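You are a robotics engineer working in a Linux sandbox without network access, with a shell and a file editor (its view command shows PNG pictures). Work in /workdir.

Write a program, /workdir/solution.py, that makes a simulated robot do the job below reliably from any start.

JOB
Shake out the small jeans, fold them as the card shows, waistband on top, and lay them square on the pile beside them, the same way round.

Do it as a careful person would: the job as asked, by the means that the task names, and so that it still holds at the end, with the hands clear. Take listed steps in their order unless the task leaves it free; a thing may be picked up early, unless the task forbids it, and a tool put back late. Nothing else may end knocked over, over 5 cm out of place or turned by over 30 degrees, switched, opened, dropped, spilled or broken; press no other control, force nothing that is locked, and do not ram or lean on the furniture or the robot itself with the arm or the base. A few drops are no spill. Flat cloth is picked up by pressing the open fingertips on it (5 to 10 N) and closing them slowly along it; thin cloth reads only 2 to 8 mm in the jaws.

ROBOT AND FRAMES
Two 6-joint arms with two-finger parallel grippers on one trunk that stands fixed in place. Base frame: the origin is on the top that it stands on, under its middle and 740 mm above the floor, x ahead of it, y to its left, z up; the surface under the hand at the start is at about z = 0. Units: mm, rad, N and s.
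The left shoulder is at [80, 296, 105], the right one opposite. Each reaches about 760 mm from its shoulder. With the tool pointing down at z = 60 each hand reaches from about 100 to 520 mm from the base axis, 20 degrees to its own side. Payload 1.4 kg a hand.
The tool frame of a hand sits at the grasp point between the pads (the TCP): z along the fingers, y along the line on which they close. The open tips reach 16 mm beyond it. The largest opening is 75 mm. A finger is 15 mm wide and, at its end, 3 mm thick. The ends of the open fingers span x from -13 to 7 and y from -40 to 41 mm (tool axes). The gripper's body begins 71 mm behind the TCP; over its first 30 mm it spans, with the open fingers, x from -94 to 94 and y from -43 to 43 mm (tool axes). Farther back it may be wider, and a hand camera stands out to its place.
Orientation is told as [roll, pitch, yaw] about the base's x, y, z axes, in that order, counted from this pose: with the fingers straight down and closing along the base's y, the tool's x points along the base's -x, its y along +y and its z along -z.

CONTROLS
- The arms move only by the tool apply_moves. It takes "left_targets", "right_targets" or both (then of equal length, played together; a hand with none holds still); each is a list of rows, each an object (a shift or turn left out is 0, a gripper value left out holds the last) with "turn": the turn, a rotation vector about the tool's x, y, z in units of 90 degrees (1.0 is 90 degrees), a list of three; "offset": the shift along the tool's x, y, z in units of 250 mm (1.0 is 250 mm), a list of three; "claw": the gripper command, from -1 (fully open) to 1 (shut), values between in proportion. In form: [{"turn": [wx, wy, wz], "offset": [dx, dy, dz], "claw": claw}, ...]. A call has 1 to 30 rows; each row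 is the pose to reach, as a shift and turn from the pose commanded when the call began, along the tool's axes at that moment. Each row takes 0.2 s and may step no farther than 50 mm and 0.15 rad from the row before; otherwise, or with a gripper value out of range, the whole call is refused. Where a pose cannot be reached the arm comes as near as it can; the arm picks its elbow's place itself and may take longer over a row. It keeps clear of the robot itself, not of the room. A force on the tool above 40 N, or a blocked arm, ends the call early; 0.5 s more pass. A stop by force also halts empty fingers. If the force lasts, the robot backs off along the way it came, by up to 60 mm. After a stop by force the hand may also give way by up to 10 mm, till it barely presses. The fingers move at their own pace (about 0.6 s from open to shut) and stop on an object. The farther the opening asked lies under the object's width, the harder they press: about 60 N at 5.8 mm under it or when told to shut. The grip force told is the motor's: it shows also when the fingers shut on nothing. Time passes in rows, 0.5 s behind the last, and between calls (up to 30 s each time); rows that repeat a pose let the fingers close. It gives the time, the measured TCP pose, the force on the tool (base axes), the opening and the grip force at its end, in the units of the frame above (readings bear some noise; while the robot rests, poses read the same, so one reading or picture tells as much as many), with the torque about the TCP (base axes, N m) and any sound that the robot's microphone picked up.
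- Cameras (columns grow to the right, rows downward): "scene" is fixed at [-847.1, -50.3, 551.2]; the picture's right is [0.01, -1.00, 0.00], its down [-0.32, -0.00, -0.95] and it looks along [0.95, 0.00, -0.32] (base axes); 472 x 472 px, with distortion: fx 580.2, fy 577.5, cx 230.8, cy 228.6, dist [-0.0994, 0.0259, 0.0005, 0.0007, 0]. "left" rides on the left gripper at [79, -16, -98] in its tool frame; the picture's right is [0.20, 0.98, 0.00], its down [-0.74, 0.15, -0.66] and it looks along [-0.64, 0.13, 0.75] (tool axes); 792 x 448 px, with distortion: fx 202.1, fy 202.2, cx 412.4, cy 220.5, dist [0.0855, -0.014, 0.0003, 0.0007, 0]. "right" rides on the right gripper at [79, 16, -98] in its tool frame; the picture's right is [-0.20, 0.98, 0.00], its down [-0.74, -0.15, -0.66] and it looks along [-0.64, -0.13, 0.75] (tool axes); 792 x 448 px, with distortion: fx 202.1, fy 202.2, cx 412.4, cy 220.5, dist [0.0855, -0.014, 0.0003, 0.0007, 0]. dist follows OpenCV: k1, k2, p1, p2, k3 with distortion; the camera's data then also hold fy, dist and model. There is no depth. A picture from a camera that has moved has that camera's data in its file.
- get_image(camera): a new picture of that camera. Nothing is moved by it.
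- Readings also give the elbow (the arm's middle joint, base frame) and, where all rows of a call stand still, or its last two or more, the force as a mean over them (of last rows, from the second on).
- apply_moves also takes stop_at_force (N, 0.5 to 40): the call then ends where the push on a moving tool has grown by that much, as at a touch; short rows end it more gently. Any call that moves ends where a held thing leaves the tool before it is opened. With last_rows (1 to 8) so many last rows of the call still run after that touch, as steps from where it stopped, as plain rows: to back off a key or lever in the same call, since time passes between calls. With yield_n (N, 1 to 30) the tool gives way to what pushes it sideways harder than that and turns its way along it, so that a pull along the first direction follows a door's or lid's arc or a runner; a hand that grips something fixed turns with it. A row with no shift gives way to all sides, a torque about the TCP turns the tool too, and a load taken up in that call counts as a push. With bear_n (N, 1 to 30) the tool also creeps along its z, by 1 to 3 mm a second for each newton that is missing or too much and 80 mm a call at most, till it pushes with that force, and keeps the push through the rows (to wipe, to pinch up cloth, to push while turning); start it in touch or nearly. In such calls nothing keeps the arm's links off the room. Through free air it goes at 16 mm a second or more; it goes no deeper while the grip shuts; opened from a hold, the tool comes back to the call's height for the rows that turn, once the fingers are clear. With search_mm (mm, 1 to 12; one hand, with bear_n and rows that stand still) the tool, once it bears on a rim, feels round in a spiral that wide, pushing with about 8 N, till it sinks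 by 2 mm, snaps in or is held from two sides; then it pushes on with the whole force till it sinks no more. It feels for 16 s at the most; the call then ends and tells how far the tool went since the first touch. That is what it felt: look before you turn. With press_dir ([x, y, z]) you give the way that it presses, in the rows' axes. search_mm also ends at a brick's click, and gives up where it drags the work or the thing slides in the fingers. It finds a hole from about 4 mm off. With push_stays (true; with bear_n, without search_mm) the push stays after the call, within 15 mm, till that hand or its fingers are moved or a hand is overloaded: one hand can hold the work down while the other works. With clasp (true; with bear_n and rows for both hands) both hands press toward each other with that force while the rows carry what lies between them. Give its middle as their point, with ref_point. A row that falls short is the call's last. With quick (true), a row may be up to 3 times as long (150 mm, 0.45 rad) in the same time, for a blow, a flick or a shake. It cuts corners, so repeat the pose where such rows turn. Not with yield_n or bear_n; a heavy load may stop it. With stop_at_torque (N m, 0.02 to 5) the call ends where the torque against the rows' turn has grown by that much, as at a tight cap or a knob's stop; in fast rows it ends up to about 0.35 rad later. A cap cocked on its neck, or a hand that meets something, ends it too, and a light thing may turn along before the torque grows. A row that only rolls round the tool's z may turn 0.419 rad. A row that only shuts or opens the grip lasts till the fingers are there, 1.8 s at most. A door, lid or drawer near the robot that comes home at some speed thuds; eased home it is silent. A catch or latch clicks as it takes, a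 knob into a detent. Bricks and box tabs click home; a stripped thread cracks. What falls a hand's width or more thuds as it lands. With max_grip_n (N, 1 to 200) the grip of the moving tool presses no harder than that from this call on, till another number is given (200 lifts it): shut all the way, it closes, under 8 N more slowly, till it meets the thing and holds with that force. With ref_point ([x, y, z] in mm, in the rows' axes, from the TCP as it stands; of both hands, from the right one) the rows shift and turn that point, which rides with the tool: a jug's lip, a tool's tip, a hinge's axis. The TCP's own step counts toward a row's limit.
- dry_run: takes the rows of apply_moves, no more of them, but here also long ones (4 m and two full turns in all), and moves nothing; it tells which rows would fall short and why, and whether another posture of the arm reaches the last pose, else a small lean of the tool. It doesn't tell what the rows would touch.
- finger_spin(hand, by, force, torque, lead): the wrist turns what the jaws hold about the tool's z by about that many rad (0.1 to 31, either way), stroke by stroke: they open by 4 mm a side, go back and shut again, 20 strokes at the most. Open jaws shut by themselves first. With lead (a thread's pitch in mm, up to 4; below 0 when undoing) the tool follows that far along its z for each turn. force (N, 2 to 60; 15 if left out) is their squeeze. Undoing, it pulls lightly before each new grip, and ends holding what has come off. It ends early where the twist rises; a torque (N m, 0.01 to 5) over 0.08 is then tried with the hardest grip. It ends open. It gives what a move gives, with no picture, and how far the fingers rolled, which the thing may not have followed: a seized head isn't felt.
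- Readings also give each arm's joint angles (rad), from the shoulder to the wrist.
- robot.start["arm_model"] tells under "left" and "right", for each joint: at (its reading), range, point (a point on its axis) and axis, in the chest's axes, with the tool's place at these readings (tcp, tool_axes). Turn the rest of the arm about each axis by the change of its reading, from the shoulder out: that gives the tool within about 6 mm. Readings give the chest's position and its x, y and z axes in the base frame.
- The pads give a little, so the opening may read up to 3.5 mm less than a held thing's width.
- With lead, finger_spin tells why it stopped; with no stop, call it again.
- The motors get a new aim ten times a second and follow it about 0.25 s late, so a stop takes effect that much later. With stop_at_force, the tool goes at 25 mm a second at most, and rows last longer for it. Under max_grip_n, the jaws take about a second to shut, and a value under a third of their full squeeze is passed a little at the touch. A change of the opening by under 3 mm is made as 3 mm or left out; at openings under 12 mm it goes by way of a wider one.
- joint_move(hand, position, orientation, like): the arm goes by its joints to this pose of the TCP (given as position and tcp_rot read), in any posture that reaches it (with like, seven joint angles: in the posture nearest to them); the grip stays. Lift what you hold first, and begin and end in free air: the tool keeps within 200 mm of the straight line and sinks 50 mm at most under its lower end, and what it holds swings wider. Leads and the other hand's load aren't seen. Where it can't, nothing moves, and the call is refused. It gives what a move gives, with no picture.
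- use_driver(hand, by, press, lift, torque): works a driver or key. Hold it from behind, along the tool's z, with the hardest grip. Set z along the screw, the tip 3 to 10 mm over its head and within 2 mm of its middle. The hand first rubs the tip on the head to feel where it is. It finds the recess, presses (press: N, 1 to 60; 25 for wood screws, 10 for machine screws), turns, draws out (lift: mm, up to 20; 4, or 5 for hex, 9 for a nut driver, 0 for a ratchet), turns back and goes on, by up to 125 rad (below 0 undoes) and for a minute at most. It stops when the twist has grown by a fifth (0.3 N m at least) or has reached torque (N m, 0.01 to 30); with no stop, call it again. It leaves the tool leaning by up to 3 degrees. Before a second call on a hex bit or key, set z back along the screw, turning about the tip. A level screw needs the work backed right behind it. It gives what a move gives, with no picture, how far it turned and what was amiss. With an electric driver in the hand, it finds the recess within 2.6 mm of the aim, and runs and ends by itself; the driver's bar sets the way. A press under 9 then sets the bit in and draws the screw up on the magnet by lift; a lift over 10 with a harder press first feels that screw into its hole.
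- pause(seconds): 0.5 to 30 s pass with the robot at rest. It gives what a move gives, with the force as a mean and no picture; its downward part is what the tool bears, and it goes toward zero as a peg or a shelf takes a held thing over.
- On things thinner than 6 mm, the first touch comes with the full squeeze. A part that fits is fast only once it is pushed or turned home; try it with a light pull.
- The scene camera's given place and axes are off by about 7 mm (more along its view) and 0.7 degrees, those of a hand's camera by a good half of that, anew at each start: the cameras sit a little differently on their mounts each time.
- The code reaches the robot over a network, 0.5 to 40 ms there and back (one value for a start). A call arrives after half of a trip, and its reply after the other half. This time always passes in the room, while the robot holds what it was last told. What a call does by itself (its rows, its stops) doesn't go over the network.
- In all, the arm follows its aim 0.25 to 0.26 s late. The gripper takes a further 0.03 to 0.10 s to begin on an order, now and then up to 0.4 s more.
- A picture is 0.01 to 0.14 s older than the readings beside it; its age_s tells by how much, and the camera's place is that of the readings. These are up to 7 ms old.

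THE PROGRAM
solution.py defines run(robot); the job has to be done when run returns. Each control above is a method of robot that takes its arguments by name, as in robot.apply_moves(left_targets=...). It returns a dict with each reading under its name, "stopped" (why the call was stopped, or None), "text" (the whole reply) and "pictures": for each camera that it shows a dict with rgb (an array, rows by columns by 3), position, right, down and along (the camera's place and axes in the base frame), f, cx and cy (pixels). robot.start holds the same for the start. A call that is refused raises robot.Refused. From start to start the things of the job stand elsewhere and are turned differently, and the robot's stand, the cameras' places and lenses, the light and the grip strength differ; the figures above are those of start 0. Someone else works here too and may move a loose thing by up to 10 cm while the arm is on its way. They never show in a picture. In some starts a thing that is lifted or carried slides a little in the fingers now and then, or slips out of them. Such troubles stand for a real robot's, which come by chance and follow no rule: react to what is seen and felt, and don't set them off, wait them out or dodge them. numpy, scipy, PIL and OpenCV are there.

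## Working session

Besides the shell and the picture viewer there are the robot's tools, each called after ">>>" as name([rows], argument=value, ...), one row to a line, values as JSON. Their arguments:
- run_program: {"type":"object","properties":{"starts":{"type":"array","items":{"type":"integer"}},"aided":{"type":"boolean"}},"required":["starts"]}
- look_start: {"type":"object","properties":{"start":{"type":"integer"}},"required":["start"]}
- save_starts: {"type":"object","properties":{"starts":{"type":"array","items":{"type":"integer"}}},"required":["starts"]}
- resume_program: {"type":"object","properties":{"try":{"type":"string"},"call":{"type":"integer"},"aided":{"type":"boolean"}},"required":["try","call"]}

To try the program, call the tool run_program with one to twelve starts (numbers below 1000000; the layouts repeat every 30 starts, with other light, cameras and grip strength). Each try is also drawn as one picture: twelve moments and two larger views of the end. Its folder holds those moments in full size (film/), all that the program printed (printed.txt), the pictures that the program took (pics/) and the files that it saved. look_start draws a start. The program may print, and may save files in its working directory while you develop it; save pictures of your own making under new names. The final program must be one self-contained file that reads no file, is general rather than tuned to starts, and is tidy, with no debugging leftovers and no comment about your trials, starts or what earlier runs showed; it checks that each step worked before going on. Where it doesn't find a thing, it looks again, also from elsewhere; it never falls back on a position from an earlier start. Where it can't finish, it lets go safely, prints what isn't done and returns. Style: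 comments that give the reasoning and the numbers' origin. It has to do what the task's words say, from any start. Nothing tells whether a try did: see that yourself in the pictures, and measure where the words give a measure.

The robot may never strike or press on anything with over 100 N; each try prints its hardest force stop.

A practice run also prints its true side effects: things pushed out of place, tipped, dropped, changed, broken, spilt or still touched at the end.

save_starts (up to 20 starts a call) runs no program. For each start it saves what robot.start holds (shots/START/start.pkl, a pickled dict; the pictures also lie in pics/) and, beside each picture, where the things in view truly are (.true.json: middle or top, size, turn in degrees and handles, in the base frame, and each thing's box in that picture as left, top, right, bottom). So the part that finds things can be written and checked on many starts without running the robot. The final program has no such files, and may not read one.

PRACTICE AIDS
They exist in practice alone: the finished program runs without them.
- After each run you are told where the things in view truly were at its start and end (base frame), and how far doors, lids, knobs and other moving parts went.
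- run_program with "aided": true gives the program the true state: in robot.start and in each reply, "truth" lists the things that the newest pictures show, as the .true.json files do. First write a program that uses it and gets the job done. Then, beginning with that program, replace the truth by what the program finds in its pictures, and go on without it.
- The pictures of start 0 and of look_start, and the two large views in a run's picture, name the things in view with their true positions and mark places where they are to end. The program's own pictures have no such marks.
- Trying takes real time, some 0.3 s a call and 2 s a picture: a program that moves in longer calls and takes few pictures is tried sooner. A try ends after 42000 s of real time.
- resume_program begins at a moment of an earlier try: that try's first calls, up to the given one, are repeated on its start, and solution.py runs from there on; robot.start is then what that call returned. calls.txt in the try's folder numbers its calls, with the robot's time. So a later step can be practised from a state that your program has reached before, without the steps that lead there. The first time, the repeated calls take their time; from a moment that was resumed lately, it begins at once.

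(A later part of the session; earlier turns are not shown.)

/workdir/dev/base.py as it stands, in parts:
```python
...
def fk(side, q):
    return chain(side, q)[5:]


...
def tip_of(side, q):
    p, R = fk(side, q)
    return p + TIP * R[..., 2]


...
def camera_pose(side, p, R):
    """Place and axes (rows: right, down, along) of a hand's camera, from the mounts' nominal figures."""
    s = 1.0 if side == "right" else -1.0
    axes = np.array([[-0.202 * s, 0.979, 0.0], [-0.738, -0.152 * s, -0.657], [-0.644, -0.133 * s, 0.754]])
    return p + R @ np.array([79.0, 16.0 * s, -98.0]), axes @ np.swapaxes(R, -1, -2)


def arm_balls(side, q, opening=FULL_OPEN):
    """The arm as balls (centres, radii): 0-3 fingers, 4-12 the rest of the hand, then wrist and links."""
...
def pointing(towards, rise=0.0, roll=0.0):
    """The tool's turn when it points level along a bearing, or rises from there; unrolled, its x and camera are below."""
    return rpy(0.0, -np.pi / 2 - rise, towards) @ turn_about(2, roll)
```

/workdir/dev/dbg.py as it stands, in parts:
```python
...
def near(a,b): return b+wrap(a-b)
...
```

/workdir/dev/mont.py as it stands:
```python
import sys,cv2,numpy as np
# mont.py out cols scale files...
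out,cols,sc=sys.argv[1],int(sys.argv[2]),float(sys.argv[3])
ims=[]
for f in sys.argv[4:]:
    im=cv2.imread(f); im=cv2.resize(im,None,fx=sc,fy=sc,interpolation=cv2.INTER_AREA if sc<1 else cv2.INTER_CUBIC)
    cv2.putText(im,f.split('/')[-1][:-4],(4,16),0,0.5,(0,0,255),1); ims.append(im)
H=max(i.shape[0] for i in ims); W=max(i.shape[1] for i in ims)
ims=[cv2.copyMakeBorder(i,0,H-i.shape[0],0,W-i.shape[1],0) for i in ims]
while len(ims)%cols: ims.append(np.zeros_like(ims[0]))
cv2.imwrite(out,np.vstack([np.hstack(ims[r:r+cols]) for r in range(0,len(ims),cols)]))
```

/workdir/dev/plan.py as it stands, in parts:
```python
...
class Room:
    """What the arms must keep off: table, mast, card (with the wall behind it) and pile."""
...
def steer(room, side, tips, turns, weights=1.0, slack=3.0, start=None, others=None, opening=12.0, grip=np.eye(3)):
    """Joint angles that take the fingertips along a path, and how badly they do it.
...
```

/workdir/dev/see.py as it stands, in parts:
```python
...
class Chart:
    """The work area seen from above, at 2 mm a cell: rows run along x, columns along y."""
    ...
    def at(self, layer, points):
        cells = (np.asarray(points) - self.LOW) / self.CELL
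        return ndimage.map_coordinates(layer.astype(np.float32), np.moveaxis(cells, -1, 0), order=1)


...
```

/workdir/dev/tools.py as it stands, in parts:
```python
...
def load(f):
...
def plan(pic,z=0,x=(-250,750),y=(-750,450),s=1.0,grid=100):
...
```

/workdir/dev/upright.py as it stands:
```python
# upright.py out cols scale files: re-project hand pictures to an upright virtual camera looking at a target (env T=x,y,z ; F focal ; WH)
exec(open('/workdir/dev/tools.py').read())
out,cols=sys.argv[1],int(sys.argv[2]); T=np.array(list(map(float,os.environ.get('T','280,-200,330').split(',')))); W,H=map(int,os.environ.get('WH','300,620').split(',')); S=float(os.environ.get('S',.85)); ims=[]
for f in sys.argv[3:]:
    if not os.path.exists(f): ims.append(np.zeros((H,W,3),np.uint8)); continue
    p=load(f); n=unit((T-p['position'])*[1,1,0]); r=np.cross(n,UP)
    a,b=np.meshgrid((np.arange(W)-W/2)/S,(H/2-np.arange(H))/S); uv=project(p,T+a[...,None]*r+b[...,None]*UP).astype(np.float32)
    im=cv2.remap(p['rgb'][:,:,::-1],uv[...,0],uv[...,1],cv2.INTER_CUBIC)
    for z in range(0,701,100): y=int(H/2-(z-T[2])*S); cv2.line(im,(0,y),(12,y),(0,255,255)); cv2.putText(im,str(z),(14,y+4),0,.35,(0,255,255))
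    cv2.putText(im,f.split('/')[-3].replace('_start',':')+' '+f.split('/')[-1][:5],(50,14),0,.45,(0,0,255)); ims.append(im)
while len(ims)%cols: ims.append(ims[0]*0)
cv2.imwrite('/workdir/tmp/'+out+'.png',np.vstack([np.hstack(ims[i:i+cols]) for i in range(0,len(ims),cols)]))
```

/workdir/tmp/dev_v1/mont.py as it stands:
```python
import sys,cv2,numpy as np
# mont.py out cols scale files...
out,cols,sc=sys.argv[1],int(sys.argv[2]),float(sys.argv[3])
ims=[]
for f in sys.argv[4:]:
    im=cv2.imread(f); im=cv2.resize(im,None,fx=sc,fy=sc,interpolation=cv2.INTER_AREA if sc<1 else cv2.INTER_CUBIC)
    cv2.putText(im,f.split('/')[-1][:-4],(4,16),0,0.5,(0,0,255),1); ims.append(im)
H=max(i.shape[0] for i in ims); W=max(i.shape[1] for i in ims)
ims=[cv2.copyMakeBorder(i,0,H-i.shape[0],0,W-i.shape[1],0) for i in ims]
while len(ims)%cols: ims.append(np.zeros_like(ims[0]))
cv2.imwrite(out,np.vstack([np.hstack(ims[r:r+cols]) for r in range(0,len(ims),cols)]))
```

```bash
cd /workdir; cut -c1-260 runs/017_start112/log.txt; ls runs/017_start112/pics | grep png | tr '\n' ' '
```

```text
 watch 0.0 [-0.38 -0.08 -0.12 -0.73  1.18 -0.97] [200. 130. 430.]
1 move t 75.2 wall 5 | tip [323, -205, 321] F [0.8, -0.8, -0.5] w 14.2 
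 plan halve right 8.2 tip err [0, 0, 0, 0, 0, 0, 0, 0, 0, 0, 0] axes err [[2, 6, 7], [1, 3, 3], [2, 3, 4], [6, 14, 15], [5, 14, 15], [0, 3, 3], [1, 3, 3], [1, 7, 7], [1, 6, 6], [1, 5, 5], [5, 2, 5]]
 plan halve right 20.2 tip err [1, 0, 0, 0, 0, 0, 0, 0, 0, 0, 1] axes err [[5, 6, 6], [4, 3, 3], [4, 3, 2], [4, 6, 7], [4, 7, 8], [5, 18, 18], [10, 35, 35], [15, 55, 56], [22, 52, 54], [37, 41, 41], [42, 34, 35]]
2 move t 80.5 wall 10 | tip [349, -116, 28] F [0.0, -0.1, 0.7] w 50.2 
3 move t 81.4 wall 11 | tip [348, -118, 24] F [-1.2, -1.3, -0.2] w 50.2 
4 move t 82.4 wall 12 | tip [349, -117, 25] F [-0.3, -0.6, 0.3] w 50.2 
5 move t 83.5 wall 20 | tip [351, -116, 3] F [-0.3, -0.8, 10.5] w 49.8 
  contact err [ 2.1  0.2 -0.4]
6 pic right {'top_z': 59, 'own_corners': [[235, -60, 2], [174, -98, 1], [278, -334, 12], [359, -139, 6]], 'neck': [333, -225, 4]}
7 move t 85.7 wall 45 | tip [343, -128, 5] F [-0.1, 1.1, 6.4] w 3.3 
HELD 3.3 err [ 2.5  8.4 -0.2]
8 pic right {'top_z': 59, 'own_corners': [[235, -60, 2], [174, -98, 1], [283, -331, 12], [357, -132, 11]], 'neck': [336, -220, 4]}
9 move t 88.5 wall 83 | tip [259, -317, 17] F [0.2, 1.5, 1.2] w 3.3 
10 move t 95.1 wall 172 | tip [243, -356, 107] F [-0.4, 0.3, -1.3] w 18.2 
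11 move t 97.8 wall 178 | tip [325, -207, 319] F [-0.7, -0.8, -0.8] w 14.2 
12 pic right {'top_z': 55, 'own_corners': [[236, -61, 2], [176, -100, 2], [251, -356, 7], [269, -320, 25]], 'neck': [330, -262, 7]}
 plan corners right 5.4 tip err [0, 0, 0, 0, 0, 0, 0, 0] axes err [[3, 1, 3], [0, 0, 0], [0, 1, 1], [0, 1, 1], [1, 2, 2], [6, 10, 12], [8, 9, 4], [6, 26, 25]]
13 move t 102.4 wall 183 | tip [258, -331, 32] F [0.0, 0.1, -0.2] w 57.8 
14 move t 103.3 wall 189 | tip [255, -330, 27] F [0.9, 0.1, -0.3] w 57.8 
15 move t 104.5 wall 202 | tip [255, -330, 7] F [-0.1, 0.8, 10.7] w 57.8 
  contact err [-1.5 -0.5  1.6]
16 pic right {'top_z': 56, 'own_corners': [[236, -61, 2], [176, -100, 2], [249, -356, 1], [269, -319, 12]], 'neck': [331, -262, 7]}
17 move t 106.9 wall 241 | tip [261, -312, 6] F [-1.8, -1.6, 10.2] w 8.9 
HELD 8.9 err [-4.6 -3.3 -2. ]
18 pic right {'top_z': 55, 'own_corners': [[236, -61, 2], [177, -101, 2], [266, -313, 2], [265, -313, 18]], 'neck': [328, -262, 10]}
19 move t 108.3 wall 263 | tip [236, -293, 144] F [0.5, 1.1, -2.1] w 7.9 
20 pic scene {'top_z': 168, 'own_corners': [[239, -64, 2], [181, -107, 2], [243, -292, 141], [237, -295, 156]], 'neck': [287, -322, 102]}
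21 pic left {'top_z': 168, 'own_corners': [[239, -64, 2], [181, -107, 2], [243, -292, 141], [237, -295, 156]], 'neck': [288, -322, 103]}
22 move t 112.2 wall 318 | tip [277, -190, 644] F [-0.1, -0.8, -4.8] w 7.9 
23 pic scene {'top_z': 679, 'own_corners': [[275, -172, 27], [333, -207, 66], [275, -188, 652], [264, -196, 639]], 'neck': [289, -127, 677]}
24 pic left {'top_z': 679, 'own_corners': [[263, -166, 27], [324, -202, 65], [276, -188, 652], [264, -196, 639]], 'neck': [290, -128, 677]}
25 move t 115.6 wall 362 | tip [278, -186, 645] F [-0.5, -1.4, -3.5] w 7.9 
26 pic scene {'top_z': 677, 'own_corners': [[241, -182, 28], [284, -198, 63], [279, -183, 653], [267, -191, 640]], 'neck': [282, -118, 675]}
27 pic left {'top_z': 677, 'own_corners': [[241, -181, 28], [282, -197, 63], [279, -183, 653], [267, -191, 640]], 'neck': [283, -118, 675]}
 plan zlay right 4.1 tip err [0, 0, 0, 0, 0, 0, 0, 0, 0, 0, 0, 0] axes err [[3, 3, 2], [14, 2, 14], [6, 0, 6], [7, 3, 7], [7, 0, 7], [4, 3, 5], [1, 1, 1], [1, 1, 1], [1, 1, 1], [2, 2, 1], [1, 1, 0], [6, 6, 8]]
28 move t 120.4 wall 425 | tip [487, -490, 666] F [-2.1, 0.2, -5.7] w 7.9 
 watch 0.0 [-1.43  0.28 -0.53 -0.93 -0.64  1.82] [250. -50. 470.]
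29 move t 126.6 wall 521 | tip [487, -490, 666] F [0.0, 0.6, -3.9] w 7.9 
30 move t 127.6 wall 536 | tip [471, -491, 689] F [0.0, 0.1, -2.6] w 7.9 
31 move t 128.5 wall 551 | tip [468, -491, 692] F [-0.3, 0.8, -3.1] w 7.9 
32 pic scene {'top_z': 724, 'own_corners': [[430, -426, 83], [472, -507, 108], [462, -494, 699], [458, -484, 684]], 'neck': [529, -477, 721]}
33 pic left {'top_z': 724, 'own_corners': [[430, -427, 83], [473, -508, 108], [462, -494, 699], [458, -484, 684]], 'neck': [529, -476, 721]}
34 move t 131.0 wall 590 | tip [577, -385, 544] F [-2.2, -1.1, -5.2] w 7.9 
35 pic scene {'top_z': 574, 'own_corners': [[433, -430, 79], [455, -482, 90], [576, -390, 551], [568, -377, 541]], 'neck': [640, -405, 568]}
36 pic left {'top_z': 574, 'own_corners': [[433, -430, 79], [455, -482, 91], [576, -390, 551], [568, -377, 541]], 'neck': [640, -407, 569]}
37 move t 134.0 wall 642 | tip [392, -568, 317] F [1.0, -0.3, -0.6] w 7.9 
38 pic scene {'top_z': 345, 'own_corners': [[433, -430, 80], [456, -481, 79], [388, -573, 319], [380, -557, 316]], 'neck': [429, -622, 332]}
39 pic left {'top_z': 345, 'own_corners': [[433, -430, 80], [456, -481, 79], [388, -573, 319], [380, -557, 316]], 'neck': [429, -621, 332]}
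40 move t 137.5 wall 709 | tip [563, -404, 127] F [-1.8, 0.6, -0.3] w 7.6 
41 pic scene {'top_z': 158, 'own_corners': [[433, -430, 80], [457, -481, 79], [572, -404, 128], [555, -395, 129]], 'neck': [627, -415, 113]}
42 pic left {'top_z': 158, 'own_corners': [[433, -430, 80], [457, -481, 79], [572, -404, 128], [555, -395, 129]], 'neck': [627, -415, 113]}
43 pic right {'top_z': 158, 'own_corners': [[433, -430, 80], [457, -481, 79], [572, -404, 128], [555, -395, 129]], 'neck': [627, -415, 113]}
end err [ 6.7 -1.7 11.1]
44 move t 138.6 wall 733 | tip [564, -403, 126] F [-0.5, 0.7, 0.6] w 17.8 
45 move t 140.0 wall 759 | tip [519, -360, 158] F [0.5, -0.6, -0.6] w 17.8  right hand out of reach, approached as far as the arm can: row 4 (row 4: the arm would meet the other arm; short by 13.0 mm and 0.017 rad)
Traceback (most recent call last):
  File "solution.py", line 722, in run
    try: f(robot)
         ~^^^^^^^
  File "solution.py", line 835, in run
    corners(rig,cr,-b,l); zlay(rig); look(rig,'pile'); snaps(rig,'scene')
                          ~~~~^^^^^
  File "solution.py", line 827, in zlay
    rig.play({'right':[(rig.aim['right'],18.)]}); rig.follow({'right':q[i[9]:]+off*.3},25); snaps(rig,'left')
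                                                  ~~~~~~~~~~^^^^^^^^^^^^^^^^^^^^^^^^^^^^^^
  File "solution.py", line 412, in follow
    self.play(paced({s: np.vstack([self.aim[s], q]) for s, q in paths.items()}, mm))
    ~~~~~~~~~^^^^^^^^^^^^^^^^^^^^^^^^^^^^^^^^^^^^^^^^^^^^^^^^^^^^^^^^^^^^^^^^^^^^^^^
  File "solution.py", line 409, in play
    raise Trouble(fault)
<run_path>.Trouble: a pose was out of reach

039_right.png 047_right.png 050_right.png 055_right.png 060_right.png 062_right.png 065_scene.png 066_left.png 068_scene.png 069_left.png 071_scene.png 072_left.png 078_scene.png 079_left.png 081_scene.png 082_left.png 084_scene.png 085_left.png 087_scene.png 088_left.png 089_right.png 
```

View /workdir/runs/017_start112/film.png

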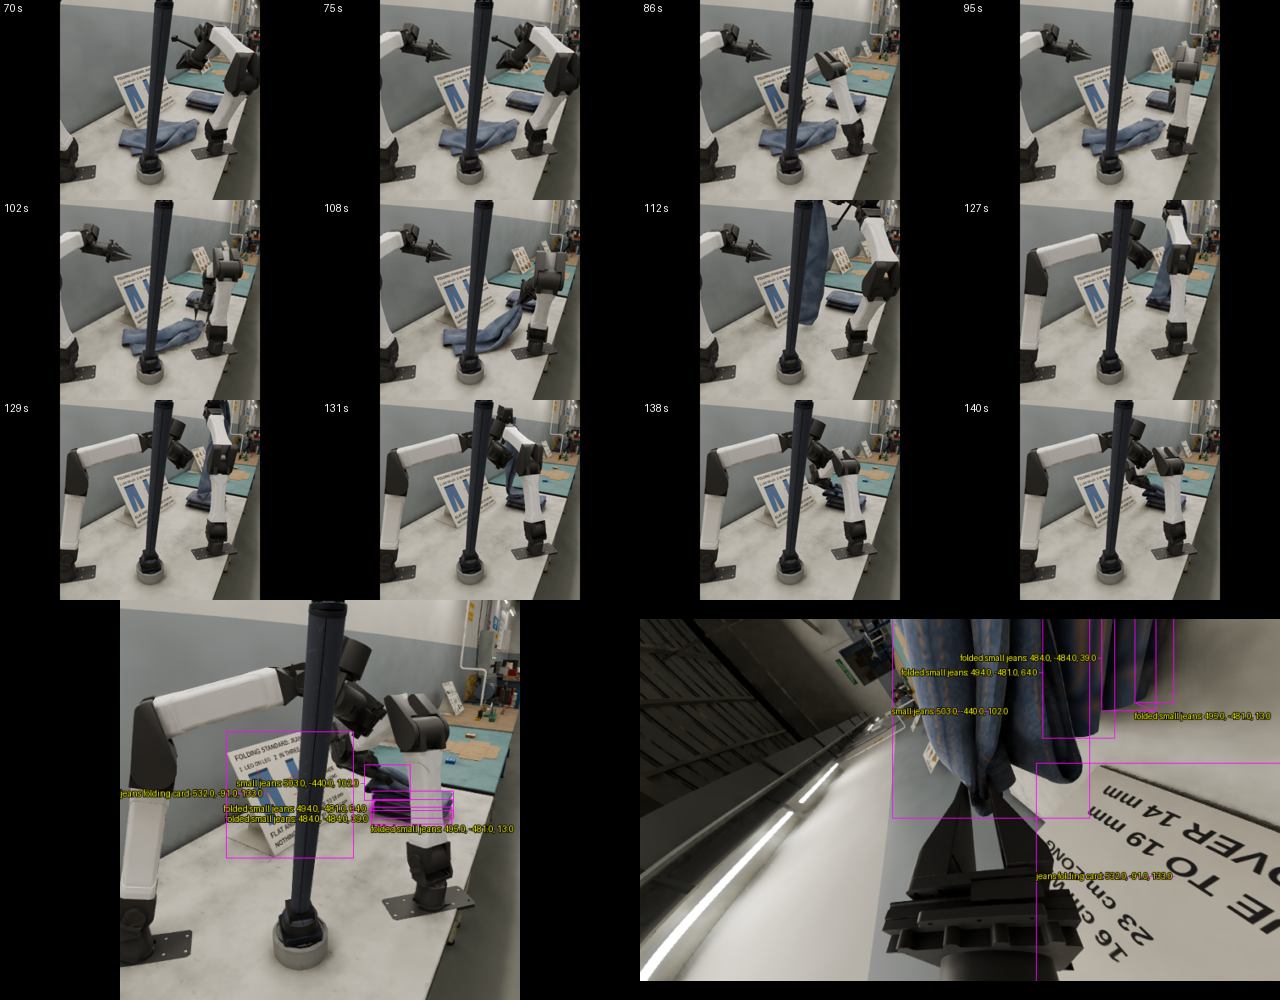

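```bash
cd /workdir; P=runs/017_start112/pics; T=280,-180,360 WH=300,680 S=0.92 python3 dev/upright.py a 4 $P/068_scene.png $P/069_left.png $P/071_scene.png $P/072_left.png; T=490,-480,390 WH=340,680 S=0.92 python3 dev/upright.py b 4 $P/079_left.png $P/082_left.png $P/085_left.png $P/088_left.png; python3 -c "
import cv2,numpy as np
cv2.imwrite('tmp/a.png',np.hstack([cv2.imread('tmp/a.png'),cv2.imread('tmp/b.png')]))"; python3 dev/mont.py tmp/b.png 3 0.8 $P/047_right.png $P/050_right.png $P/055_right.png $P/060_right.png $P/062_right.png $P/089_right.png
```

```text
(no output)
```

View /workdir/tmp/a.png

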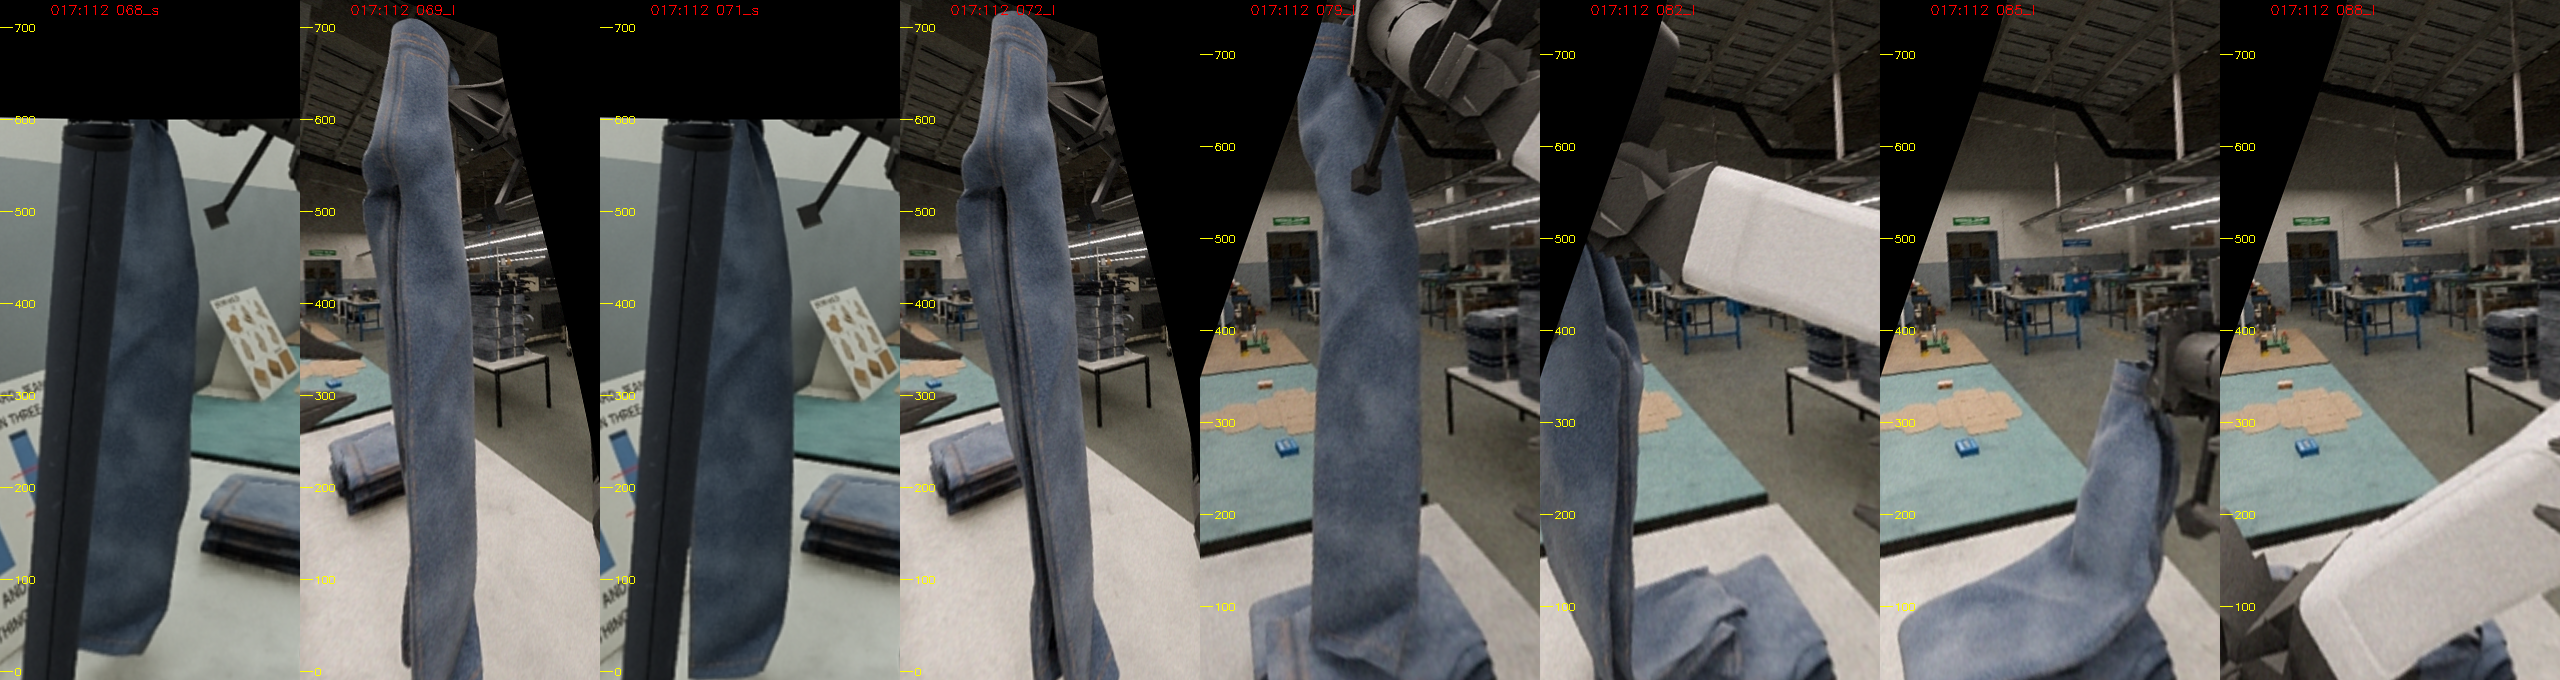

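View /workdir/tmp/b.png

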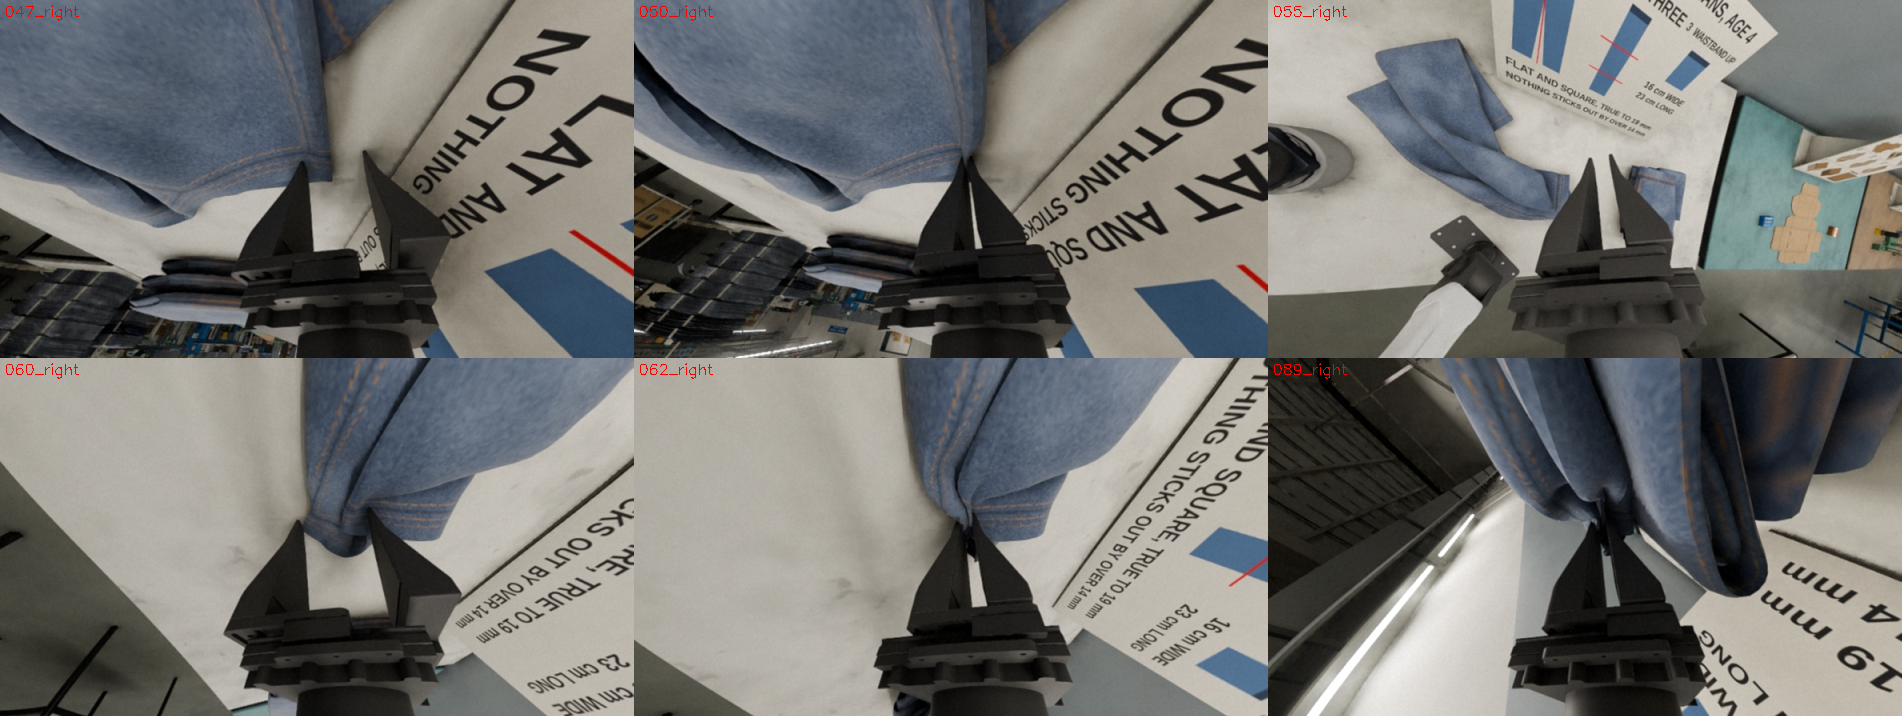

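```bash
cd /workdir
cat > tmp/t.py <<'E'
exec(open('/workdir/dev/tools.py').read()); exec(open('/workdir/dev/plan.py').read()); exec(open('/workdir/dev/see.py').read())
import re
print(open('/workdir/runs/017_start112/calls.txt').read()[-700:])
ql=np.array([-1.43,0.28,-0.53,-0.93,-0.64,1.82]); print(tip_of('left',ql))
q,c=steer(Room(),'right',[[519,-360,158.],[510,-350,175]],pointing(np.radians(-45),np.radians(-25),np.radians(-77)),3,2)
for k in q:
    a,ra=arm_balls('right',k,18.); b,rb=arm_balls('left',ql,14.); d=np.linalg.norm(a[:,None]-b[None],axis=-1)-ra[:,None]-rb; print(d.min(),np.unravel_index(d.argmin(),d.shape))
st=pickle.load(open('/workdir/shots/0/start.pkl','rb'))
for q0 in (-.35,-.6,-.8):
    q=np.array([q0,-0.4,0,-0.22,-0.25,1.9]); c,A=camera_pose('right',*fk('right',q)); p=dict(st['pictures']['right'],position=c,right=A[0],down=A[1],along=A[2],camera='right'); ch=Chart(p)
    print(q0,c.round()); 
    for x in range(500,100,-40): print(x,''.join('#' if ch.at(ch.seen,[[x,y]])[0]>.5 else '.' for y in range(100,-620,-20)))
E
python3 tmp/t.py
```

```text
 103.3 s apply_moves
44 104.5 s apply_moves
45 104.5 s get_image
46 106.9 s apply_moves
47 107.0 s get_image
48 108.3 s apply_moves
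49 108.4 s get_image
50 108.4 s get_image
51 112.2 s apply_moves
52 112.2 s get_image
53 112.3 s get_image
54 115.6 s apply_moves
55 115.7 s get_image
56 115.7 s get_image
57 120.4 s apply_moves
58 126.6 s apply_moves
59 127.6 s apply_moves
60 128.5 s apply_moves
61 128.6 s get_image
62 128.6 s get_image
63 131.0 s apply_moves
64 131.0 s get_image
65 131.1 s get_image
66 134.0 s apply_moves
67 134.1 s get_image
68 134.1 s get_image
69 137.5 s apply_moves
70 137.5 s get_image
71 137.6 s get_image
72 137.6 s get_image
73 138.6 s apply_moves
74 140.0 s apply_moves

[ 271.78 -174.68  413.31]
48.46914575377164 (np.int64(19), np.int64(6))
48.036514002076714 (np.int64(19), np.int64(6))
-0.35 [ 318. -262.  439.]
500 .........###########################
460 ........###################...######
420 ......####################..........
380 .....####################...........
340 ...######################...........
300 ..#######################...........
260 ..#######################...........
220 ...######################...........
180 ....######################..........
140 .....#####################..........
-0.6 [ 320. -327.  439.]
500 ............########################
460 ..........##########################
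420 ........############################
380 .....#########################......
340 .....#######################........
300 ......######################........
260 ......######################........
220 ......######################........
180 .......####################.........
140 .......####################.........
-0.8 [ 309. -378.  439.]
500 ...............#####################
460 ...........#########################
420 ........############################
380 ........############################
340 ........##########################..
300 ........#######################.....
260 ........######################......
220 ........#####################.......
180 ........#####################.......
140 ........####################........
```

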